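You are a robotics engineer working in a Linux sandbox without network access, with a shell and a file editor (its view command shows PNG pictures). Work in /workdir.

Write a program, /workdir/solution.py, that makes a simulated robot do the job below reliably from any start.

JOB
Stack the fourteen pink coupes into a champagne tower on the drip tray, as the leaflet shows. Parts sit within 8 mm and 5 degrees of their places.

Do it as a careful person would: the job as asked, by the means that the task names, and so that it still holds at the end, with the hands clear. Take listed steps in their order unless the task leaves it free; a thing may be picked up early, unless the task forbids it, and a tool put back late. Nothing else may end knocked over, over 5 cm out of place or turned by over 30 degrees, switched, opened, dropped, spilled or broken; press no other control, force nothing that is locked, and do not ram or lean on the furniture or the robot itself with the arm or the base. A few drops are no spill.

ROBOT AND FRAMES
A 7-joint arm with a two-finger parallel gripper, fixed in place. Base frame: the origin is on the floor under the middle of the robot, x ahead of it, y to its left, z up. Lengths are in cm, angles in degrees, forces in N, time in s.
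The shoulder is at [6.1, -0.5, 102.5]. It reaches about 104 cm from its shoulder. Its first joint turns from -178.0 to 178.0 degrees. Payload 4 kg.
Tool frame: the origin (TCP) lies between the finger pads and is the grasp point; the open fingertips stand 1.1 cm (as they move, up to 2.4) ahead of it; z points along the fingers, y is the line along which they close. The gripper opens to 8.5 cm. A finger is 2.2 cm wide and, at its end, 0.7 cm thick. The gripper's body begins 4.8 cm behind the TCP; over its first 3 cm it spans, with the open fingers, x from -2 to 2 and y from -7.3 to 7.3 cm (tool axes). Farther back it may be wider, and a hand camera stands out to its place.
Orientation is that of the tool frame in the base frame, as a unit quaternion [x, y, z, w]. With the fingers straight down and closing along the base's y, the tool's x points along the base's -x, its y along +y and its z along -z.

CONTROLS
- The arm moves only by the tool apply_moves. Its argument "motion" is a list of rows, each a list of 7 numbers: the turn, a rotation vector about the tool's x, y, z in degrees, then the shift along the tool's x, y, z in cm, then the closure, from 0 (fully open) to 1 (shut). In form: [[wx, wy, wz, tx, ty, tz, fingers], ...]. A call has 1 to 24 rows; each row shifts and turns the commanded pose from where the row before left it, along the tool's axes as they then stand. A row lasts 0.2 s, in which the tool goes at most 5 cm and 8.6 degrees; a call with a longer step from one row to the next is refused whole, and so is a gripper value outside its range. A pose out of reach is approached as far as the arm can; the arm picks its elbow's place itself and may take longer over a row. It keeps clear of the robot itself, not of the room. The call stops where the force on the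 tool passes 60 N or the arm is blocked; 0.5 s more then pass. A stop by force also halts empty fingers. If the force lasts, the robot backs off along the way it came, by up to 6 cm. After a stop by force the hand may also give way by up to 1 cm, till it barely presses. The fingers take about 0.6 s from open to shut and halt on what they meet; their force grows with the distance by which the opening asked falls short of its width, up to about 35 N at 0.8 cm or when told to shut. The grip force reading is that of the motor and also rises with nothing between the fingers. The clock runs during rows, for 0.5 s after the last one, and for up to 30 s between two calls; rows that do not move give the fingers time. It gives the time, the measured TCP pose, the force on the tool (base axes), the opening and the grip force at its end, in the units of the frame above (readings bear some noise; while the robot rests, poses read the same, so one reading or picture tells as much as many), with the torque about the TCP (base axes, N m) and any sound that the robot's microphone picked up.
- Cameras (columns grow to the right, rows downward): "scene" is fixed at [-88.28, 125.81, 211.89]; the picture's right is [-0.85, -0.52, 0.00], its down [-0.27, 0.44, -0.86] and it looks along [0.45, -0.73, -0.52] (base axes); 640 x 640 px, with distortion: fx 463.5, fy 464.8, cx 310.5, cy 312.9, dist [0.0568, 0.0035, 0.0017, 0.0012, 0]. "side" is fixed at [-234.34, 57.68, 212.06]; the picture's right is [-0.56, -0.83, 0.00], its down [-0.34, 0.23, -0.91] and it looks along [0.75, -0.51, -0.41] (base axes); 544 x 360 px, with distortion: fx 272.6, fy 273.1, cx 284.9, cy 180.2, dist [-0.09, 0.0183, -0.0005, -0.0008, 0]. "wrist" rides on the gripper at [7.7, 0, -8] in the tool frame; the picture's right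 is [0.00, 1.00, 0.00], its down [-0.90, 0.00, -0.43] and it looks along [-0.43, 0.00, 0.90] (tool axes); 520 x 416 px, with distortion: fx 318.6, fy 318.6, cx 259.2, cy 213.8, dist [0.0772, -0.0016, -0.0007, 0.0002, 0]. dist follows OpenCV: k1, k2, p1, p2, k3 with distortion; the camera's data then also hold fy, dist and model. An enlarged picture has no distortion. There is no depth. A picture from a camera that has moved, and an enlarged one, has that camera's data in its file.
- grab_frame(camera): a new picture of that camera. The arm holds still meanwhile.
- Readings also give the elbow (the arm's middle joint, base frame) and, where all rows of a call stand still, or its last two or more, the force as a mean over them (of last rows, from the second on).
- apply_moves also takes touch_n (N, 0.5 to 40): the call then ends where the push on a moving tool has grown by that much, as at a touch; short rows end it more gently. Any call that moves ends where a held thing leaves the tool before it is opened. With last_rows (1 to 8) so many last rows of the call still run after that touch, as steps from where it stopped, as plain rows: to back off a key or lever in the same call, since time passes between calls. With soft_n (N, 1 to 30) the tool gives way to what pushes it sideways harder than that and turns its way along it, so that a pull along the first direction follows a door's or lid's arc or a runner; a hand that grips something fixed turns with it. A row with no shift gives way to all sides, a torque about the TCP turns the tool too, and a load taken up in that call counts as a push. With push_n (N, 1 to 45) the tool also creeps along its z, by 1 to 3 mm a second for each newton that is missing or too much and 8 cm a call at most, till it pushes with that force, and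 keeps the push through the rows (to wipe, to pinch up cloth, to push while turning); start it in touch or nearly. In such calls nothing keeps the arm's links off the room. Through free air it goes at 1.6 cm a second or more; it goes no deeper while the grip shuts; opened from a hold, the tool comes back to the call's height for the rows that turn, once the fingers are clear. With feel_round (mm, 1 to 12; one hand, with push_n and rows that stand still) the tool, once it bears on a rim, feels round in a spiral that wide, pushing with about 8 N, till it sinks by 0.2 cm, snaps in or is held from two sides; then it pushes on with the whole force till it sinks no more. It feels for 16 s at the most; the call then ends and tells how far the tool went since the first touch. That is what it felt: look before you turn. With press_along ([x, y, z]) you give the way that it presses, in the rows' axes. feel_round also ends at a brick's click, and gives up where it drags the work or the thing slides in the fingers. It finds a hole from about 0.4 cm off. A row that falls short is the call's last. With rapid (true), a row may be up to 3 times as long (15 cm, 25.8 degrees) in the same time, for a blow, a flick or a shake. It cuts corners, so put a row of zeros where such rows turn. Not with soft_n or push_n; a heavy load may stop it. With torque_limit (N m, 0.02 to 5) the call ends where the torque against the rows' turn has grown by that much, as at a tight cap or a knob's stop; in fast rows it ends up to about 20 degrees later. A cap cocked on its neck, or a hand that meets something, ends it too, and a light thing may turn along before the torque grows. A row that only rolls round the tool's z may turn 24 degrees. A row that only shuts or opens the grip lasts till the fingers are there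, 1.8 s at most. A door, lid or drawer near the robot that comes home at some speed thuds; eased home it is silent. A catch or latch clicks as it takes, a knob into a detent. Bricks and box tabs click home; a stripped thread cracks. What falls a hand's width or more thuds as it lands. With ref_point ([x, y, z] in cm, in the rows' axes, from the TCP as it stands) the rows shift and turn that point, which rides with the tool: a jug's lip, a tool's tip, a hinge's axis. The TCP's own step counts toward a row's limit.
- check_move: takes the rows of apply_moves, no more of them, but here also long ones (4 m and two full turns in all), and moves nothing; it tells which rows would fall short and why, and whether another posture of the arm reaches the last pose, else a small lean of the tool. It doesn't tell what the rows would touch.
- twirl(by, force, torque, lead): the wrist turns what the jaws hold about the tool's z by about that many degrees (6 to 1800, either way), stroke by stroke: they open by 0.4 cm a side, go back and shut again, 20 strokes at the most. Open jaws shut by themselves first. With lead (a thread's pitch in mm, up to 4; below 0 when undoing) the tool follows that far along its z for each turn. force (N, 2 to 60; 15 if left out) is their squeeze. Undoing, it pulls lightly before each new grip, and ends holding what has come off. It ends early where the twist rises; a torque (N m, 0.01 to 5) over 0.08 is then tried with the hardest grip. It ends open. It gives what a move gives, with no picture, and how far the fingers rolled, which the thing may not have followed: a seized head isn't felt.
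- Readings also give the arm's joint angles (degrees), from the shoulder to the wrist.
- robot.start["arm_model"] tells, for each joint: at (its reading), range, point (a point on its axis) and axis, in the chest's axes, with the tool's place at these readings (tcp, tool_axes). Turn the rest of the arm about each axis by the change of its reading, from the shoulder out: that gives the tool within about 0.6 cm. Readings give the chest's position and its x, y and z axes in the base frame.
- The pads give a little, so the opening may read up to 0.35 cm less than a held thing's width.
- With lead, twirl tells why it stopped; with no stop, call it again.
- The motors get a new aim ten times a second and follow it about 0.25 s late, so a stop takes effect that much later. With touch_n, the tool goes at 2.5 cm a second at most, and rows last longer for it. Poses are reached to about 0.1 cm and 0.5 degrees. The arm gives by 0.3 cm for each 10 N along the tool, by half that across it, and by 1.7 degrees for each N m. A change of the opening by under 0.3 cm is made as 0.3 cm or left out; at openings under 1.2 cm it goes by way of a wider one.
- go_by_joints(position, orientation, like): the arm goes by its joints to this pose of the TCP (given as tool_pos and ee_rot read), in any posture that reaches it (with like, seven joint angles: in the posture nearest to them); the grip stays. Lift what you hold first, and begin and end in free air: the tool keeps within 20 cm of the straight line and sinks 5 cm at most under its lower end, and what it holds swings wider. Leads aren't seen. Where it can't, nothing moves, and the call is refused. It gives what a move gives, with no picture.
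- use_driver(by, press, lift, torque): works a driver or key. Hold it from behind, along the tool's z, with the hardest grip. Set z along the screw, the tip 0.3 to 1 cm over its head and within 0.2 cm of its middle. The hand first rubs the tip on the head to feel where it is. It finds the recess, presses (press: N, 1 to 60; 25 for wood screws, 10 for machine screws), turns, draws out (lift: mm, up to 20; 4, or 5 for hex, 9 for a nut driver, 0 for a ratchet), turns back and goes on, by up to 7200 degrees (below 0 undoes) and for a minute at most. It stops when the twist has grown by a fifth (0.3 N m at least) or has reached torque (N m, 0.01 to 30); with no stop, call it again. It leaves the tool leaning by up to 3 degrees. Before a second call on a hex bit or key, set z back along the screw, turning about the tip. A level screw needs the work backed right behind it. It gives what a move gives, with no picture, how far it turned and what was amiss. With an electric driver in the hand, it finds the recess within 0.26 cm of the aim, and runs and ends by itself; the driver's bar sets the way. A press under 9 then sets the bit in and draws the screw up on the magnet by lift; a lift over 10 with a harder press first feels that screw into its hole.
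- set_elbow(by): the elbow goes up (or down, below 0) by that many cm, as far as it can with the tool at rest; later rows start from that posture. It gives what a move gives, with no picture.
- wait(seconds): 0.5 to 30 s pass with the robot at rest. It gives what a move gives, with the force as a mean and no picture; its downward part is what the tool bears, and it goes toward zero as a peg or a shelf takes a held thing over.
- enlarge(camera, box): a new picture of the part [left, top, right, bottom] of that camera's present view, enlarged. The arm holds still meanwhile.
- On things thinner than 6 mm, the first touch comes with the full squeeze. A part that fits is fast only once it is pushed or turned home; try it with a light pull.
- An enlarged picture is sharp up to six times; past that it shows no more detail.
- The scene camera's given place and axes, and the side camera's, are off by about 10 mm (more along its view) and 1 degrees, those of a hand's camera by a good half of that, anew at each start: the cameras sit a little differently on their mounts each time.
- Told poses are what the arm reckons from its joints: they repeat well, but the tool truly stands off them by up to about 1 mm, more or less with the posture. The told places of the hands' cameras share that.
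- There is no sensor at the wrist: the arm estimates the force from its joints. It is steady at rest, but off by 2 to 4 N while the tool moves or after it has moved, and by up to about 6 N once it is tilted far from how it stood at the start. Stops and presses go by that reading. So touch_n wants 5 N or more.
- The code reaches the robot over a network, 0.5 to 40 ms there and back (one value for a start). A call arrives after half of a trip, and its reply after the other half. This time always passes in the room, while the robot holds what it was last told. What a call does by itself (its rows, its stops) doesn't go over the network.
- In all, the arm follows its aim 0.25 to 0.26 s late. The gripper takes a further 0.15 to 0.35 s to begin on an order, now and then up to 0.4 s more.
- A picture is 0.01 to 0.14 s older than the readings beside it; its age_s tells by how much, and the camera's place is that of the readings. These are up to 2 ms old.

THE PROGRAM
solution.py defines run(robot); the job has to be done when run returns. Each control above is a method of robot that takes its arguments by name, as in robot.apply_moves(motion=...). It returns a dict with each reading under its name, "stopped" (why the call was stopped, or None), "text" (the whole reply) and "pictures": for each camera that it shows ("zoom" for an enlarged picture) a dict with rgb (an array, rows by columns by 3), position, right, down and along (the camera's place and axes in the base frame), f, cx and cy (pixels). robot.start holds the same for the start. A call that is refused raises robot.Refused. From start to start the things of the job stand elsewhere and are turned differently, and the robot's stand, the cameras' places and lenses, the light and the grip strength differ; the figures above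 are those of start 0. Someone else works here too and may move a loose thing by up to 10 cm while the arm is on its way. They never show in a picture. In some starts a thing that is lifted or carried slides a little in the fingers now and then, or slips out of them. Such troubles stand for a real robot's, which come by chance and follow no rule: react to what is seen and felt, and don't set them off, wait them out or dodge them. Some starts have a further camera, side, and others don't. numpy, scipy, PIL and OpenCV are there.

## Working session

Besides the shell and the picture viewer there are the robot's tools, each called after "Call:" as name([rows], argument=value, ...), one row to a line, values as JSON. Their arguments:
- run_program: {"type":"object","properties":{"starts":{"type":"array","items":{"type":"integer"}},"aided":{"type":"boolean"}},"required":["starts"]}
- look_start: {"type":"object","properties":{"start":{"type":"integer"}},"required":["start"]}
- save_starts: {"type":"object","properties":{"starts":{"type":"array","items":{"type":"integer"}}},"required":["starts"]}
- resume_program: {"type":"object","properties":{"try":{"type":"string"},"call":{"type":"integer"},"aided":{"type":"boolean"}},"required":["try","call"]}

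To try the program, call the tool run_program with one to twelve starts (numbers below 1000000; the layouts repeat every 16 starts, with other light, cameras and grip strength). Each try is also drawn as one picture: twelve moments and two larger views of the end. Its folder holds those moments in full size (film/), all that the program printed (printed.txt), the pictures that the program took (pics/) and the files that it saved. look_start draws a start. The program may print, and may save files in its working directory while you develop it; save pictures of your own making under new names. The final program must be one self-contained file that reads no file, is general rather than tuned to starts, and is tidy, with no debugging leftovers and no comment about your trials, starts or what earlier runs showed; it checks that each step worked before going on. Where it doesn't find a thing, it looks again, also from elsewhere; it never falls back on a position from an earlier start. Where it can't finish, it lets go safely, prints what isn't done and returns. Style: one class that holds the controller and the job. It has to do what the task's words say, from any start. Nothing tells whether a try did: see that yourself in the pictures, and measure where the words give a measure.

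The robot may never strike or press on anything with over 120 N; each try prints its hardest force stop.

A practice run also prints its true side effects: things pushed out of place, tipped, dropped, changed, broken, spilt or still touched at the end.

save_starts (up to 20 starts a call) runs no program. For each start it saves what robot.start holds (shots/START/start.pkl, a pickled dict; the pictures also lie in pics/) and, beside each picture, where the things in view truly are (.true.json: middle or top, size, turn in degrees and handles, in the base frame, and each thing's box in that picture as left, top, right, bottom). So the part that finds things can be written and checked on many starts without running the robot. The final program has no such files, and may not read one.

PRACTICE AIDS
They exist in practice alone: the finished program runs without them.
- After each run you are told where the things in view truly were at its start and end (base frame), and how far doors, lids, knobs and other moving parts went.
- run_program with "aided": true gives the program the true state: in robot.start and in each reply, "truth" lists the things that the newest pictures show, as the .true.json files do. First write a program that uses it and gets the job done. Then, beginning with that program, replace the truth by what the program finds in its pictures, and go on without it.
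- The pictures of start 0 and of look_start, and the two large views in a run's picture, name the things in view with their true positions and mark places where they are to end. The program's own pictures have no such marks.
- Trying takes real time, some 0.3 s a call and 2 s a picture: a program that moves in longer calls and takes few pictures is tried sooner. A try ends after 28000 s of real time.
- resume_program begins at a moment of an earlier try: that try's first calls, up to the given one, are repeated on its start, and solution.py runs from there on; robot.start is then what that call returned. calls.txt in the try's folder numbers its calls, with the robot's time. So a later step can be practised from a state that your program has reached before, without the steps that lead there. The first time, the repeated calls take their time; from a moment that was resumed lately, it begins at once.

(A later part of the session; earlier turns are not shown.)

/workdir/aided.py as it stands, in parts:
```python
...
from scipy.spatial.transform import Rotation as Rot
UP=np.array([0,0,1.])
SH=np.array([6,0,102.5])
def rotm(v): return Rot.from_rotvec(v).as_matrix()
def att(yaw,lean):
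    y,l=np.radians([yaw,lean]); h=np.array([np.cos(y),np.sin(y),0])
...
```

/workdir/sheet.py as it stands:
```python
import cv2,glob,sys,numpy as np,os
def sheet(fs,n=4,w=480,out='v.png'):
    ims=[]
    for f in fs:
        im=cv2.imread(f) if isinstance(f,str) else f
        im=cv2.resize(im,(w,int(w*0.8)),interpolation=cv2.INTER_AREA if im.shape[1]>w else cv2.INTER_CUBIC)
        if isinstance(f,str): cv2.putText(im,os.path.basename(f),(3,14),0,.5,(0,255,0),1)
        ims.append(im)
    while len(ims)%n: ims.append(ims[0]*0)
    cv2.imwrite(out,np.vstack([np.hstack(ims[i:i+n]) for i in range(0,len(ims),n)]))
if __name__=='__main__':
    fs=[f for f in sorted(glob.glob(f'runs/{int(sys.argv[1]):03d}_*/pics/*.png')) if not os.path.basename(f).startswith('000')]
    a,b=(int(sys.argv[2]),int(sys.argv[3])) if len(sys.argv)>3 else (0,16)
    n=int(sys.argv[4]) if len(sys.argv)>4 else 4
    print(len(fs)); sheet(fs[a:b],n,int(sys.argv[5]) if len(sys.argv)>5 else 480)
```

View /workdir/runs/006_start0/film.png

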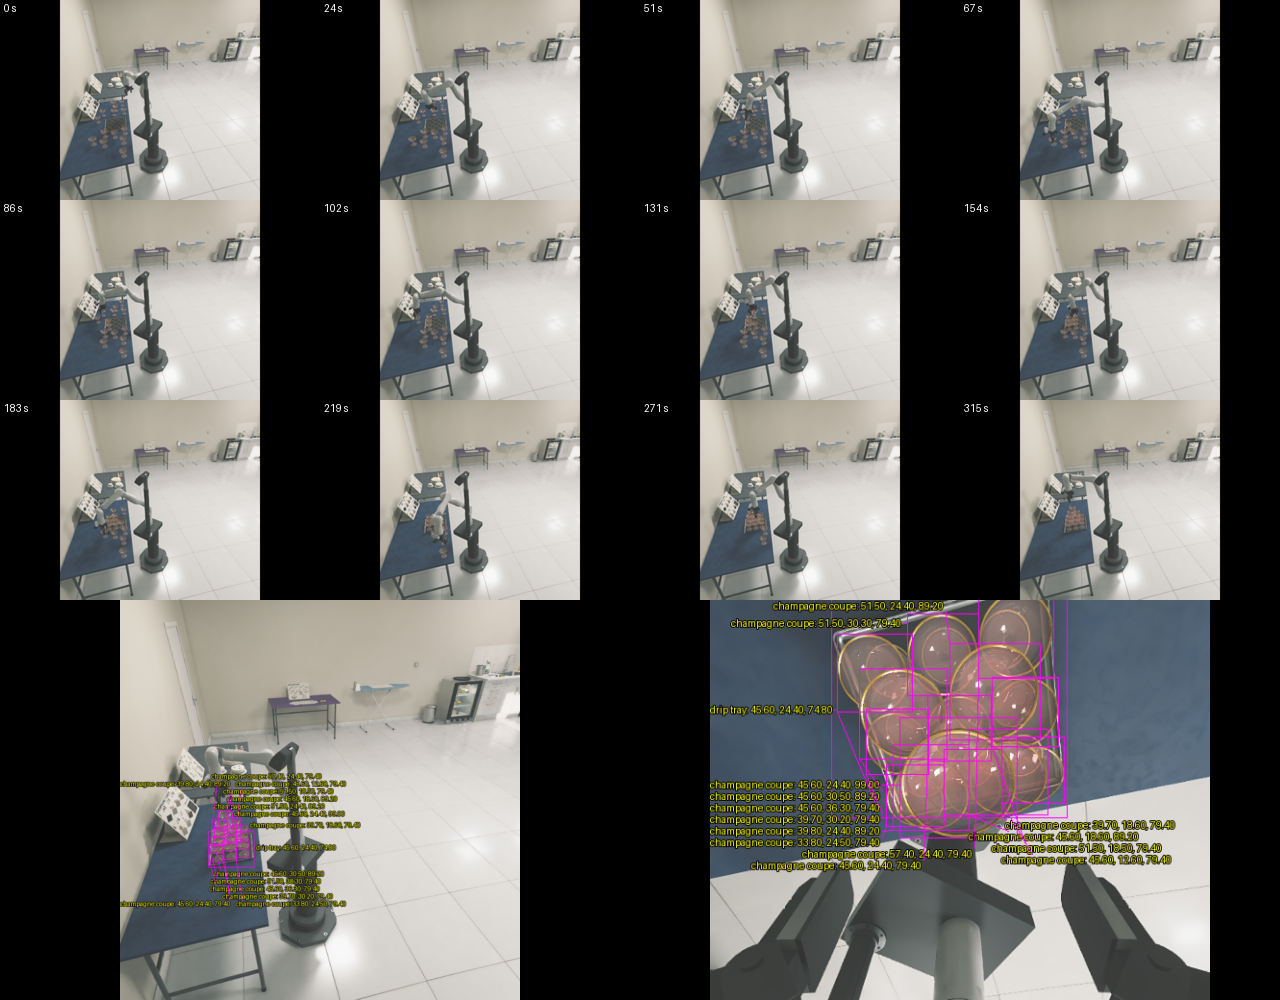

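```bash
cd /workdir; python3 - <<'E'
s=open('aided.py').read()
s=s.replace("UP=np.array([0,0,1.])","UP=np.array([0,0,1.])\n_f=open('dbg.txt','w')\n_p=print\ndef print(*a): _p(*a,file=_f,flush=True)",1)
open('aided.py','w').write(s)
E
cp aided.py solution.py
```

```text
(no output)
```

Call:
run_program(starts=[1,2,7,9,12,14], aided=true)

```text
start 1: the program ran to its end; ended at 310 s after 280 calls; force stops 0; side effects: none; picture: runs/007_start1/film.png
truly, at the start (base frame, cm): drip tray middle [38.5, 38.5, 74.8], turned -45.0 degrees; champagne coupe middle [11.6, 48.2, 78.9], turned -22.0 degrees; champagne coupe middle [25.7, 55.2, 78.9], turned 141.0 degrees; champagne coupe middle [49.9, 62.5, 78.9], turned 136.0 degrees; champagne coupe middle [10.3, 62.9, 78.9], turned -40.0 degrees; champagne coupe middle [14.4, 78.4, 78.9], turned -101.0 degrees; champagne coupe middle [33.1, 63.0, 78.9], turned 130.0 degrees; champagne coupe middle [-1.4, 67.6, 78.9], turned -83.0 degrees; champagne coupe middle [54.0, 22.8, 78.9], turned -175.0 degrees; champagne coupe middle [55.3, 51.5, 78.9], turned 56.0 degrees; champagne coupe middle [70.8, 31.0, 78.9], turned 90.0 degrees; champagne coupe middle [70.9, 2.8, 78.9], turned -83.0 degrees; champagne coupe middle [66.8, 15.9, 78.9], turned 147.0 degrees; champagne coupe middle [44.8, 14.0, 78.9], turned -42.0 degrees; champagne coupe middle [54.3, 6.2, 78.9], turned -35.0 degrees
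truly, at the end (base frame, cm): drip tray middle [38.5, 38.5, 74.8], turned -45.0 degrees; champagne coupe middle [38.5, 32.7, 89.2], turned -106.0 degrees; champagne coupe middle [38.6, 44.5, 89.2], turned 128.0 degrees; champagne coupe middle [44.5, 44.4, 79.4], turned -170.0 degrees; champagne coupe middle [32.6, 32.6, 79.4], turned -35.0 degrees; champagne coupe middle [38.6, 50.3, 79.4], turned -128.0 degrees; champagne coupe middle [38.4, 38.6, 79.4], turned 153.0 degrees; champagne coupe middle [44.5, 32.6, 79.4], turned -179.0 degrees; champagne coupe middle [44.4, 38.5, 89.2], turned 151.0 degrees; champagne coupe middle [32.7, 44.5, 79.4], turned 69.0 degrees; champagne coupe middle [50.3, 38.5, 79.4], turned 51.0 degrees; champagne coupe middle [26.7, 38.6, 79.4], turned -23.0 degrees; champagne coupe middle [38.4, 26.7, 79.4], turned 132.0 degrees; champagne coupe middle [38.5, 38.5, 99.0], turned -12.0 degrees; champagne coupe middle [32.6, 38.5, 89.2], turned 13.0 degrees

start 2: the program ran to its end; ended at 310 s after 275 calls; force stops 0; side effects: none; picture: runs/007_start2/film.png
truly, at the start (base frame, cm): drip tray middle [43.6, -15.4, 74.8], turned -90.0 degrees; champagne coupe middle [33.6, 4.9, 78.9], turned 94.0 degrees; champagne coupe middle [44.7, 7.5, 78.9], turned 87.0 degrees; champagne coupe middle [66.5, -0.2, 78.9], turned 92.0 degrees; champagne coupe middle [32.7, 16.8, 78.9], turned 58.0 degrees; champagne coupe middle [46.2, 18.5, 78.9], turned -109.0 degrees; champagne coupe middle [61.8, 26.7, 78.9], turned -65.0 degrees; champagne coupe middle [41.2, 33.4, 78.9], turned -9.0 degrees; champagne coupe middle [31.2, -36.7, 78.9], turned 89.0 degrees; champagne coupe middle [46.2, -37.2, 78.9], turned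 97.0 degrees; champagne coupe middle [57.9, -41.4, 78.9], turned 108.0 degrees; champagne coupe middle [27.0, -47.6, 78.9], turned 175.0 degrees; champagne coupe middle [37.7, -47.9, 78.9], turned 171.0 degrees; champagne coupe middle [51.2, -60.4, 78.9], turned 151.0 degrees; champagne coupe middle [37.5, -59.3, 78.9], turned -6.0 degrees
truly, at the end (base frame, cm): drip tray middle [43.6, -15.4, 74.8], turned -90.0 degrees; champagne coupe middle [43.7, -15.3, 99.0], turned 61.0 degrees; champagne coupe middle [39.4, -11.2, 89.2], turned 57.0 degrees; champagne coupe middle [43.6, -15.3, 79.4], turned 45.0 degrees; champagne coupe middle [39.4, -19.5, 89.2], turned -20.0 degrees; champagne coupe middle [47.8, -19.6, 89.2], turned 170.0 degrees; champagne coupe middle [43.6, -7.0, 79.4], turned -102.0 degrees; champagne coupe middle [35.4, -23.7, 79.4], turned -96.0 degrees; champagne coupe middle [47.8, -11.2, 89.2], turned 130.0 degrees; champagne coupe middle [35.2, -7.1, 79.4], turned 126.0 degrees; champagne coupe middle [52.0, -23.7, 79.4], turned 95.0 degrees; champagne coupe middle [35.3, -15.4, 79.4], turned -162.0 degrees; champagne coupe middle [43.8, -23.7, 79.4], turned -180.0 degrees; champagne coupe middle [52.0, -7.0, 79.4], turned -164.0 degrees; champagne coupe middle [52.0, -15.4, 79.4], turned 2.0 degrees

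start 7: the program ran to its end; ended at 310 s after 276 calls; force stops 0; side effects: none; picture: runs/007_start7/film.png
truly, at the start (base frame, cm): drip tray middle [47.2, -10.4, 74.8], turned -86.0 degrees; champagne coupe middle [31.0, 11.3, 78.9], turned 87.0 degrees; champagne coupe middle [47.5, 12.1, 78.9], turned -99.0 degrees; champagne coupe middle [64.8, 13.6, 78.9], turned 79.0 degrees; champagne coupe middle [33.9, 27.3, 78.9], turned 71.0 degrees; champagne coupe middle [45.5, 23.5, 78.9], turned 93.0 degrees; champagne coupe middle [63.3, 27.8, 78.9], turned -128.0 degrees; champagne coupe middle [49.2, 36.3, 78.9], turned 170.0 degrees; champagne coupe middle [33.0, -31.7, 78.9], turned 89.0 degrees; champagne coupe middle [44.6, -33.4, 78.9], turned 96.0 degrees; champagne coupe middle [57.5, -33.3, 78.9], turned 51.0 degrees; champagne coupe middle [33.1, -46.7, 78.9], turned 98.0 degrees; champagne coupe middle [45.6, -48.9, 78.9], turned -89.0 degrees; champagne coupe middle [60.2, -48.8, 78.9], turned -81.0 degrees; champagne coupe middle [43.0, -64.0, 78.9], turned 3.0 degrees
truly, at the end (base frame, cm): drip tray middle [47.2, -10.4, 74.8], turned -86.0 degrees; champagne coupe middle [47.2, -10.3, 99.0], turned 51.0 degrees; champagne coupe middle [51.7, -14.3, 89.2], turned -167.0 degrees; champagne coupe middle [47.8, -18.8, 79.4], turned 32.0 degrees; champagne coupe middle [43.3, -14.9, 89.2], turned -16.0 degrees; champagne coupe middle [51.0, -5.9, 89.2], turned 59.0 degrees; champagne coupe middle [56.1, -18.1, 79.4], turned 151.0 degrees; champagne coupe middle [38.2, -2.6, 79.4], turned 125.0 degrees; champagne coupe middle [42.7, -6.4, 89.2], turned 128.0 degrees; champagne coupe middle [39.5, -19.4, 79.4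], turned 97.0 degrees; champagne coupe middle [47.2, -10.3, 79.4], turned 43.0 degrees; champagne coupe middle [38.9, -10.9, 79.4], turned 119.0 degrees; champagne coupe middle [46.6, -2.1, 79.4], turned -41.0 degrees; champagne coupe middle [55.6, -9.8, 79.4], turned -100.0 degrees; champagne coupe middle [54.9, -1.5, 79.4], turned 62.0 degrees

start 9: the program ran to its end; ended at 304 s after 274 calls; force stops 0; side effects: none; picture: runs/007_start9/film.png
truly, at the start (base frame, cm): drip tray middle [39.8, 31.4, 74.8], turned -48.0 degrees; champagne coupe middle [15.0, 40.7, 78.9], turned 129.0 degrees; champagne coupe middle [24.3, 48.1, 78.9], turned 102.0 degrees; champagne coupe middle [33.4, 59.3, 78.9], turned -25.0 degrees; champagne coupe middle [6.0, 46.1, 78.9], turned 132.0 degrees; champagne coupe middle [14.9, 56.2, 78.9], turned 139.0 degrees; champagne coupe middle [20.6, 66.9, 78.9], turned 76.0 degrees; champagne coupe middle [-2.2, 60.7, 78.9], turned -58.0 degrees; champagne coupe middle [49.1, 9.2, 78.9], turned 137.0 degrees; champagne coupe middle [81.2, 21.4, 78.9], turned 129.0 degrees; champagne coupe middle [79.4, 7.5, 78.9], turned -45.0 degrees; champagne coupe middle [53.8, 0.1, 78.9], turned 136.0 degrees; champagne coupe middle [65.3, 6.3, 78.9], turned 123.0 degrees; champagne coupe middle [67.0, 24.5, 78.9], turned 166.0 degrees; champagne coupe middle [60.4, -8.7, 78.9], turned 137.0 degrees
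truly, at the end (base frame, cm): drip tray middle [39.8, 31.4, 74.8], turned -48.0 degrees; champagne coupe middle [23.3, 38.2, 77.8], turned 62.0 degrees; champagne coupe middle [40.1, 37.3, 89.2], turned 80.0 degrees; champagne coupe middle [39.8, 31.4, 79.4], turned -93.0 degrees; champagne coupe middle [33.9, 31.7, 89.2], turned 86.0 degrees; champagne coupe middle [33.6, 25.8, 79.4], turned 53.0 degrees; champagne coupe middle [51.6, 30.8, 79.4], turned -19.0 degrees; champagne coupe middle [45.5, 25.3, 79.4], turned -158.0 degrees; champagne coupe middle [39.6, 25.5, 89.2], turned 122.0 degrees; champagne coupe middle [40.4, 43.4, 79.4], turned -176.0 degrees; champagne coupe middle [46.0, 37.0, 79.4], turned -68.0 degrees; champagne coupe middle [45.7, 31.1, 89.2], turned 134.0 degrees; champagne coupe middle [28.3, 31.5, 79.4], turned 179.0 degrees; champagne coupe middle [34.2, 37.6, 79.4], turned -163.0 degrees; champagne coupe middle [39.2, 19.6, 79.4], turned 141.0 degrees

start 12: the program ran to its end; ended at 305 s after 276 calls; force stops 0; side effects: none; picture: runs/007_start12/film.png
truly, at the start (base frame, cm): drip tray middle [48.0, -0.4, 74.8], turned 90.0 degrees; champagne coupe middle [37.6, 22.8, 78.9], turned 77.0 degrees; champagne coupe middle [49.7, 20.2, 78.9], turned 95.0 degrees; champagne coupe middle [62.0, 27.0, 78.9], turned 143.0 degrees; champagne coupe middle [39.7, 35.2, 78.9], turned 88.0 degrees; champagne coupe middle [49.8, 32.2, 78.9], turned 86.0 degrees; champagne coupe middle [36.5, 51.7, 78.9], turned -83.0 degrees; champagne coupe middle [65.9, 47.2, 78.9], turned 81.0 degrees; champagne coupe middle [37.8, -21.3, 78.9], turned 90.0 degrees; champagne coupe middle [55.7, -21.7, 78.9], turned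 94.0 degrees; champagne coupe middle [68.9, -22.0, 78.9], turned -108.0 degrees; champagne coupe middle [41.1, -36.4, 78.9], turned 91.0 degrees; champagne coupe middle [53.6, -36.3, 78.9], turned 25.0 degrees; champagne coupe middle [68.8, -38.4, 78.9], turned -159.0 degrees; champagne coupe middle [53.3, -51.5, 78.9], turned 77.0 degrees
truly, at the end (base frame, cm): drip tray middle [48.0, -0.4, 74.8], turned 90.0 degrees; champagne coupe middle [43.8, -4.6, 89.2], turned -4.0 degrees; champagne coupe middle [43.8, 3.8, 89.2], turned 75.0 degrees; champagne coupe middle [48.0, -0.3, 79.4], turned 72.0 degrees; champagne coupe middle [52.4, -4.4, 89.2], turned -11.0 degrees; champagne coupe middle [39.6, -0.3, 79.4], turned 90.0 degrees; champagne coupe middle [48.0, -8.7, 79.4], turned 171.0 degrees; champagne coupe middle [56.4, 7.8, 79.4], turned 53.0 degrees; champagne coupe middle [48.0, -0.5, 99.0], turned 123.0 degrees; champagne coupe middle [39.6, -8.8, 79.4], turned 73.0 degrees; champagne coupe middle [48.0, 8.0, 79.4], turned -72.0 degrees; champagne coupe middle [52.3, 3.4, 89.2], turned 140.0 degrees; champagne coupe middle [39.7, 7.9, 79.4], turned 76.0 degrees; champagne coupe middle [56.4, -0.4, 79.4], turned 174.0 degrees; champagne coupe middle [56.3, -8.8, 79.4], turned 70.0 degrees

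start 14: the program ran to its end; ended at 314 s after 278 calls; force stops 0; side effects: none; picture: runs/007_start14/film.png
truly, at the start (base frame, cm): drip tray middle [46.0, 26.3, 74.8], turned -45.0 degrees; champagne coupe middle [25.8, 34.8, 78.9], turned 135.0 degrees; champagne coupe middle [33.6, 43.5, 78.9], turned 135.0 degrees; champagne coupe middle [38.2, 55.8, 78.9], turned -172.0 degrees; champagne coupe middle [16.1, 44.0, 78.9], turned -46.0 degrees; champagne coupe middle [25.3, 50.3, 78.9], turned 147.0 degrees; champagne coupe middle [23.9, 70.0, 78.9], turned -79.0 degrees; champagne coupe middle [16.2, 58.4, 78.9], turned 49.0 degrees; champagne coupe middle [56.2, 5.6, 78.9], turned 120.0 degrees; champagne coupe middle [69.7, 17.0, 78.9], turned 154.0 degrees; champagne coupe middle [72.5, 32.8, 78.9], turned -76.0 degrees; champagne coupe middle [77.0, -16.7, 78.9], turned -22.0 degrees; champagne coupe middle [67.3, -6.3, 78.9], turned 95.0 degrees; champagne coupe middle [88.1, 13.6, 78.9], turned -90.0 degrees; champagne coupe middle [76.1, 5.4, 78.9], turned -4.0 degrees
truly, at the end (base frame, cm): drip tray middle [46.0, 26.3, 74.8], turned -45.0 degrees; champagne coupe middle [46.0, 26.3, 99.0], turned 109.0 degrees; champagne coupe middle [52.0, 26.2, 89.2], turned 60.0 degrees; champagne coupe middle [34.1, 26.3, 79.4], turned 171.0 degrees; champagne coupe middle [46.1, 20.4, 89.2], turned -122.0 degrees; champagne coupe middle [46.0, 32.3, 89.2], turned 107.0 degrees; champagne coupe middle [40.1, 32.2, 79.4], turned -113.0 degrees; champagne coupe middle [46.1, 14.5, 79.4], turned -31.0 degrees; champagne coupe middle [40.1, 26.3, 89.2], turned 151.0 degrees; champagne coupe middle [52.0, 20.5, 79.4],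 turned 137.0 degrees; champagne coupe middle [52.0, 32.2, 79.4], turned -122.0 degrees; champagne coupe middle [57.8, 26.2, 79.4], turned -22.0 degrees; champagne coupe middle [40.0, 20.4, 79.4], turned 102.0 degrees; champagne coupe middle [46.1, 38.1, 79.4], turned -56.0 degrees; champagne coupe middle [46.0, 26.3, 79.4], turned -5.0 degrees
```

```bash
cd /workdir; for r in runs/007*; do echo $r; grep -E "LEAF|MOVED|LOST|coupes" $r/dbg.txt | cut -c1-140| uniq; grep "mid in tool" $r/dbg.txt | sed 's/.*tool//; s/\] tilt/ t/; s/ \[[0-9-].*//' | awk 'NR%3!=2' | tr -s ' ' | tr '\n' ';'; echo; done
```

```text
runs/007_start1
14 coupes
MOVED2 [25.7 55.2 83.8] [27.8 60.7 83.8]
MOVED [27.8 60.7 83.8] [29.  63.6 83.8]
;;;;;;;;;;;;;;;;;;;; [ 0.05 -0.05 3.91 t 0; [ 0.01 -0.04 3.93 t 0;;;;;;;
runs/007_start12
14 coupes
;;;;;;;;;; [ 0.08 -0.02 3.98 t 0;;;; [ 0. -0.06 3.99 t 0;;;;;;;;;; [ 0.01 -0.03 3.95 t 0; [ 0.02 -0.04 3.97 t 0;;;
runs/007_start14
14 coupes
MOVED2 [33.6 43.5 83.8] [36.9 47.5 83.8]
;;;;;;;;;; [ 0.01 -0.01 3.79 t 1;; [ 0.03 -0.04 3.97 t 0;; [ 0.08 -0.03 3.93 t 0;;;;;;;;; [ 0.04 -0.04 3.85 t 0;;; [ 0.04 -0. 3.95 t 0; [ 0.08 -0.02 4.01 t 0;
runs/007_start2
14 coupes
;; [ 0.02 -0.04 3.89 t 1;;;; [ 0.07 -0.03 3.97 t 0;; [ 0.03 -0.12 3.98 t 0;;;;;;;; [ 0.11 -0.1 3.99 t 1; [ 0.02 -0.04 3.92 t 1; [ 0.05 -0. 3.89 t 0; [ 0.08 -0.02 3.94 t 0; [ 0.04 -0.04 4.02 t 0; [ 0.09 -0.05 4.04 t 0;;; [ 0.01 -0.1 3.98 t 0; [ 0.08 -0.04 3.94 t 0;;;
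runs/007_start7
14 coupes
;;;; [ 0.04 -0.04 3.96 t 0;;;; [ 0.1 -0.05 3.91 t 1; [ 0.09 -0.07 3.94 t 0; [ 0.05 -0.08 3.9 t 0;;;;;; [ 0.08 -0.07 3.91 t 0; [ 0.06 -0.07 3.89 t 1; [ 0.02 -0.03 3.9 t 1; [ 0.03 -0.03 3.93 t 0;;;; [ 0.02 -0.02 3.91 t 1;;; [ 0.04 -0.11 3.89 t 0; [ 0.12 -0.06 3.93 t 0;
runs/007_start9
14 coupes
MOVED2 [81.2 21.4 83.8] [85.8 17.4 83.8]
MOVED [85.8 17.4 83.8] [87.8 15.6 83.8]
LOST
;;;;;; [ 0.01 -0.02 3.89 t 0;;;;;;;;;;;;;;;;;;;;;
```

```bash
cd /workdir; cat > ih.py <<'E'
import sys,re,glob,numpy as np
for r in sorted(glob.glob(sys.argv[1])):
    print(r); cur=[]
    L=open(r+'/dbg.txt').read().split('=== slot')
    for blk in L[1:]:
        v=re.findall(r'(\w+) mid in tool \[(.*?)\] tilt (\d+)',blk)
        if not v: continue
        a=np.array([[*map(float,x[1].split()),float(x[2])] for x in v])
        lean=float(re.search(r'\] (\d+) \[',blk).group(1))
        e=np.array([-4.9*np.sin(np.radians(lean)),0,4.9*np.cos(np.radians(lean))-1,0])
        a=a-e
        if np.abs(a[:,:3]).max()>.25 or a[:,3].max()>2: print('  slot',blk[:3],'lean',lean,a.round(2).tolist())
E
python3 ih.py 'runs/007*'; grep -n "" runs/007_start9/dbg.txt | tail -14 | cut -c1-330; grep -E "PLACED|===" runs/007_start9/dbg.txt | cut -c1-100; grep -E "PLACED|MOVED|===" runs/007_start1/dbg.txt | tail -12
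```

```text
runs/007_start1
runs/007_start12
  slot  0  lean 20.0 [[0.05, -0.04, -0.02, 1.0], [-0.08, 0.07, 0.28, 1.0], [-0.06, 0.03, 0.27, 1.0]]
  slot  9  lean 0.0 [[-0.13, -0.02, -0.08, 1.0], [-0.09, 0.23, 0.26, 3.0], [-0.07, 0.2, 0.3, 3.0]]
  slot  10 lean 0.0 [[-0.06, -0.05, -0.04, 1.0], [-0.03, -0.04, -0.02, 1.0], [-0.07, -0.38, 0.26, 5.0]]
runs/007_start14
runs/007_start2
runs/007_start7
runs/007_start9
  slot  0  lean 36.0 [[-0.14, 0.05, 0.14, 0.0], [-0.2, 0.02, 0.09, 0.0], [-0.29, 0.04, 0.12, 1.0]]
  slot  2  lean 12.0 [[-0.16, 0.02, 0.74, 0.0], [-0.14, 0.12, 0.77, 0.0], [-0.17, 0.06, 0.77, 0.0]]
  slot  13 lean 0.0 [[-1.44, 8.14, 12.65, 81.0]]
224:grip t 289.1 [39.5 25.6 93.1] err [0. 0. 0.] [0. 0. 0.] q [ 28  23 -13 101   6  57 -46] F [0.2, -1.9, 0.3] w 8.53 0.1 []
225:arc t 290.2 [39.4 25.6 97.1] err [-0.07  0.02  0.01] [ 0.2 -0.1  0.1] q [ 27  20 -13  97   5  63 -45] F [0.2, -1.8, -2.3] w 8.53 0.1 []
226:arc t 291.3 [ 39.5  25.6 105.1] err [ 0.05 -0.01  0.01] [-0.3  0.4 -0.4] q [ 27  17 -13  86   4  78 -44] F [0.5, -1.2, -3.3] w 8.53 0.0 []
227:    PLACED err [ 0.11 -0.    0.  ] 0
228:=== slot 13 [ 39.8  31.4 103.9] coupe [15.  40.7 83.8] 0 [ 1.5   4.99 77.53] [ 1.5   7.55 42.89]
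229:arc t 294.2 [15.  40.7 98.1] err [-0.04 -0.01 -0.01] [ 0.1 -0.3  0.1] q [ 52  22 -36  96  14  66 -14] F [1.1, -1.0, -1.1] w 8.53 0.0 []
230:arc t 295.5 [15.  40.7 86.8] err [ 0.   -0.03 -0.04] [0.2 0.3 0.1] q [ 55  31 -32 107  21  48 -20] F [-0.3, -1.6, 0.2] w 8.53 0.0 []
231:arc t 296.9 [15.  40.7 82.8] err [-0.05  0.03 -0.04] [-0.1 -0.1  0.1] q [ 58  35 -28 109  24  42 -23] F [-0.1, -0.3, 1.2] w 8.53 0.0 []
232:grip t 298.2 [15.  40.8 82.8] err [0.01 0.02 0.04] [ 0.1 -0.1  0. ] q [ 58  35 -28 109  24  42 -23] F [-0.4, -0.1, 1.8] w 7.84 23.6 []
233:arc t 299.6 [15.  40.6 94.4] err [ 0.03 -0.07 -0.36] [ 0.1 -0.1  0.1] q [ 53  25 -34 100  16  60 -15] F [0.2, -0.8, -2.0] w 6.84 0.1 ['stopped in row 5: the held thing left the tool; the commanded pose is now the measured one']
234:    lifted mid in tool [-1.44  8.14 16.55] tilt 81 [22.7, 37.5, 77.9] [71.6, 84.2]
235:LOST
236:arc t 303.5 [ 15.   40.7 104.5] err [-0.05  0.03  0.04] [ 0.1 -0.1  0.1] q [ 51  19 -36  88  11  77 -11] F [0.5, -1.7, -2.0] w 6.84 0.2 []
237:[{'name': 'drip tray', 'centre': [39.8, 31.4, 74.8], 'size': [29.0, 29.0, 1.6], 'yaw': -48.0, 'tilt': 0, 'foot_top_z': [74.0, 75.6]}, {'name': 'champagne coupe', 'centre': [23.3, 38.2, 77.8], 'size': [8.0, 8.0, 9.8], 'yaw': 62.0, 'tilt': 82, 'foot_top_z': [71.9, 83.7]}, {'name': 'champagne coupe', 'centre': [40.1, 37.3, 89.2
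=== slot 0 [40.4 43.2 84.3] coupe [81.2 21.4 83.8] 20 [ 1.5   3.24 15.88] [ 1.5   9.   51.45]
=== slot 0 [40.4 43.2 84.3] coupe [85.8 17.4 83.8] 28 [ 1.5  2.4 12.3] [ 1.5   9.   51.45]
=== slot 0 [40.4 43.2 84.3] coupe [87.8 15.6 83.8] 36 [ 1.5   2.72 10.8 ] [ 1.5   9.   51.45]
    PLACED err [-0.02  0.21  0.  ] 0
=== slot 1 [46.  37.  84.3] coupe [79.4  7.5 83.8] 12 [1.5  8.11 5.83] [  1.38   1.65 -17.24]
    PLACED err [-0.01  0.01  0.  ] 0
=== slot 2 [51.6 30.8 84.3] coupe [20.6 66.9 83.8] 12 [ 1.5   4.13 77.69] [  1.4    1.59 -15.97]
    PLACED err [0.01 0.02 0.  ] 0
=== slot 3 [34.2 37.6 84.3] coupe [67.  24.5 83.8] 0 [ 1.5   7.46 21.88] [ 1.5   2.8  53.12]
    PLACED err [-0.01 -0.01  0.  ] 0
=== slot 4 [39.8 31.4 84.3] coupe [33.4 59.3 83.8] 0 [ 1.5   7.89 65.2 ] [ 0.64  0.73 -2.11]
    PLACED err [0. 0. 0.] 0
=== slot 5 [45.4 25.2 84.3] coupe [-2.2 60.7 83.8] 0 [ 1.5   7.11 97.69] [ 0.69  0.76 -2.39]
    PLACED err [0.11 0.11 0.  ] 0
=== slot 6 [28.  32.  84.3] coupe [65.3  6.3 83.8] 0 [1.5  5.43 6.06] [ 1.5   2.64 55.5 ]
    PLACED err [-0.01 -0.02  0.  ] 0
=== slot 7 [33.6 25.8 84.3] coupe [14.9 56.2 83.8] 0 [ 1.5   3.14 81.  ] [ 0.62  0.71 -1.91]
    PLACED err [ 0.01 -0.01  0.  ] 0
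=== slot 8 [39.2 19.6 84.3] coupe [60.4 -8.7 83.8] 0 [ 1.5   3.09 -9.09] [ 0.61  0.68 -4.42]
    PLACED err [ 0.02 -0.01  0.  ] 0
=== slot 9 [40.1 37.3 94.1] coupe [24.3 48.1 83.8] 0 [ 1.5   4.1  69.17] [ 1.5   7.55 47.56]
    PLACED err [-0.01  0.    0.  ] 0
=== slot 10 [45.7 31.1 94.1] coupe [53.8  0.1 83.8] 0 [ 1.48  1.7  -9.88] [  1.4    1.65 -11.93]
    PLACED err [0.   0.01 0.  ] 0
=== slot 11 [33.9 31.7 94.1] coupe [ 6.  46.1 83.8] 0 [ 1.49  1.83 95.  ] [ 1.5   3.15 48.65]
    PLACED err [-0.   -0.01  0.  ] 0
=== slot 12 [39.5 25.5 94.1] coupe [49.1  9.2 83.8] 0 [ 1.5   4.41 12.05] [ 0.71  0.79 -2.71]
    PLACED err [ 0.11 -0.    0.  ] 0
=== slot 13 [ 39.8  31.4 103.9] coupe [15.  40.7 83.8] 0 [ 1.5   4.99 77.53] [ 1.5   7.55 42.89]
=== slot 9 [38.5 44.4 94.1] coupe [27.8 60.7 83.8] 0 [ 1.5   4.46 70.24] [ 1.5   7.55 53.8 ]
MOVED [27.8 60.7 83.8] [29.  63.6 83.8]
=== slot 9 [38.5 44.4 94.1] coupe [29.  63.6 83.8] 12 [ 1.5   5.6  70.12] [ 1.5   7.37 53.8 ]
    PLACED err [0.1 0.1 0. ] 0
=== slot 10 [44.4 38.5 94.1] coupe [54.  22.8 83.8] 0 [ 1.5   3.2  25.41] [ 1.39  1.74 -9.93]
    PLACED err [-0.  0.  0.] 0
=== slot 11 [32.6 38.5 94.1] coupe [54.3  6.2 83.8] 0 [1.5  3.96 7.31] [ 1.5   2.86 55.36]
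    PLACED err [0. 0. 0.] 0
=== slot 12 [38.5 32.6 94.1] coupe [11.6 48.2 83.8] 0 [ 1.5   7.25 83.37] [0.72 0.81 0.08]
    PLACED err [0.  0.1 0. ] 0
=== slot 13 [ 38.5  38.5 103.9] coupe [44.8 14.  83.8] 0 [ 1.5   3.52 19.84] [ 1.5   7.55 49.83]
    PLACED err [0. 0. 0.] 0
```

```bash
cd /workdir; python3 - <<'E'
import glob
from sheet import sheet
fs=sorted(glob.glob('runs/007_start9/pics/*wrist.png'))[-4:]
import pickle
L=pickle.load(open('runs/007_start12/log.pkl','rb')); f2=sorted(glob.glob('runs/007_start12/pics/*wrist.png'))[1:]
print(len(L),len(f2))
ix=[i for i,l in enumerate(L) if l['tag']=='near']
fs+=[f2[ix[0]],f2[ix[9]-1],f2[ix[10]-1],f2[ix[10]]]
sheet(fs,4,480)
E
grep -A14 "slot 10" runs/007_start12/dbg.txt | cut -c1-200
```

```text
106 106
=== slot 10 [52.2 -4.6 94.1] coupe [39.7 35.2 83.8] 0 [ 1.5   5.01 46.25] [  1.4    1.8  -55.66]
arc t 227.6 [39.8 35.1 98.2] err [ 0.09 -0.07  0.15] [ 0.2 -0.1 -0.2] q [ 30  29 -25  82  13  71 -10] F [-0.4, 1.7, 1.4] w 8.51 0.0 []
arc t 229.5 [39.7 35.3 86.8] err [0.   0.06 0.03] [-0.   0.1  0.3] q [ 32  37 -22  92  16  54 -14] F [-0.2, 2.9, -0.3] w 8.51 0.1 []
arc t 231.0 [39.7 35.2 82.7] err [-0.02  0.   -0.09] [-0.   0.1  0.3] q [ 33  40 -21  95  18  48 -15] F [-0.5, 2.4, 2.3] w 8.51 0.0 []
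grip t 232.3 [39.7 35.2 82.8] err [0.   0.01 0.04] [-0.3 -0.5  0. ] q [ 34  40 -20  95  18  48 -15] F [-1.1, 1.9, 2.0] w 7.75 16.8 []
arc t 234.0 [39.7 35.1 94.8] err [ 0.   -0.11 -0.04] [ 0.3  0.2 -0.1] q [ 31  31 -24  86  13  66 -11] F [-1.2, 1.7, 0.2] w 7.71 16.4 []
    lifted mid in tool [-0.06 -0.05  3.86] tilt 1 [39.6, 35.1, 90.9] [85.9, 95.9]
arc t 235.3 [ 39.8  35.2 105.1] err [0.05 0.04 0.03] [ 0.  -0.1 -0.2] q [ 32  27 -24  73  11  82  -9] F [-0.3, 0.8, -0.1] w 7.71 16.4 []
arc t 239.2 [ 52.1  -4.6 105.1] err [-0.07  0.02 -0.02] [0.2 0.3 0.1] q [ -3  22   4  79  -2  80 -48] F [0.2, 2.9, 0.0] w 7.71 16.3 []
    hover mid in tool [-0.03 -0.04  3.88] tilt 1 [52.1, -4.5, 101.2] [96.3, 106.2]
arc t 241.4 [52.3 -4.6 94.7] err [ 0.12 -0.01  0.08] [-0.3 -0.4  0.1] q [ -3  26   4  92  -2  62 -48] F [1.4, 1.5, 0.3] w 7.64 18.9 []
    near mid in tool [-0.07 -0.38  4.16] tilt 5 [52.6, -4.4, 90.5] [85.1, 95.9]
arc t 243.3 [52.  -4.8 93.6] err [0.1  0.07 0.53] [-0.   0.2  0.1] q [ -3  27   4  93  -2  61 -48] F [0.5, 1.0, 2.2] w 7.64 19.0 ["stopped in row 6: the force on the tool changed by as much as was ask
grip t 244.8 [52.  -4.7 93.6] err [ 0.03  0.02 -0.01] [ 0.2  0.  -0.3] q [ -3  27   4  93  -2  61 -48] F [0.7, 0.7, 1.7] w 8.51 0.0 []
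arc t 246.6 [52.  -4.7 97.5] err [ 0.    0.02 -0.07] [ 0.1  0.2 -0.1] q [ -3  24   4  89  -2  67 -48] F [0.0, 2.3, 1.0] w 8.51 0.1 []
```

View /workdir/v.png

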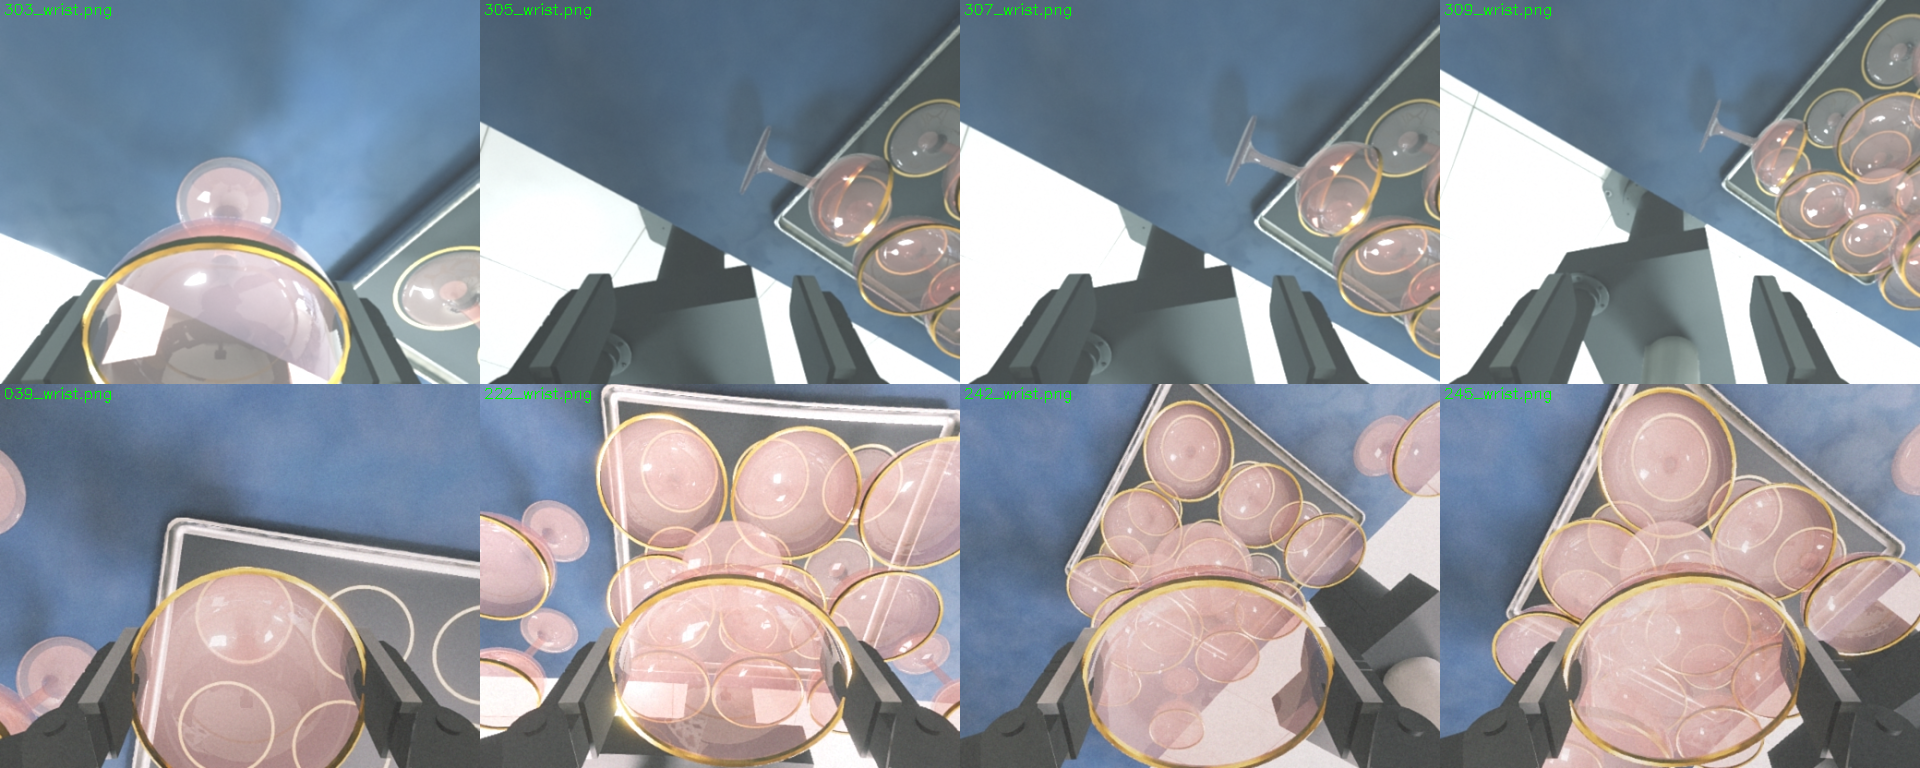

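```bash
cd /workdir; cat > data.py <<'E'
import glob,pickle,cv2,numpy as np
def load(run):
    L=pickle.load(open(run+'/log.pkl','rb')); fs=sorted(glob.glob(run+'/pics/*wrist.png'),key=lambda f:int(f.split('/')[-1].split('_')[0]))[1:]
    for l,f in zip(L,fs): l['file']=f
    return L
def pic(l):
    d=dict(l['cam']); d['rgb']=cv2.imread(l['file'])[:,:,::-1].copy(); return d
RUNS=sorted(glob.glob('runs/00[67]_*'))
E
python3 - <<'E'
from data import *
rows=[]
for r in RUNS:
    L=load(r)
    ov=[l for l in L if l['tag']=='over'][8]; lo=[l for l in L if l['tag']=='low'][8]; su=L[2]; hv=[l for l in L if l['tag']=='hover'][8]
    a=cv2.imread(ov['file'])[100:260,185:345]; b=cv2.imread(lo['file'])[170:400,150:380]; c=cv2.imread(su['file'])[100:260,180:340]; d=cv2.imread(hv['file'])[200:416,90:306]
    rows.append(np.vstack([cv2.resize(x,(240,240),interpolation=cv2.INTER_CUBIC) for x in (c,a,b,d)]))
cv2.imwrite('v.png',np.hstack(rows))
E
```

```text
(no output)
```

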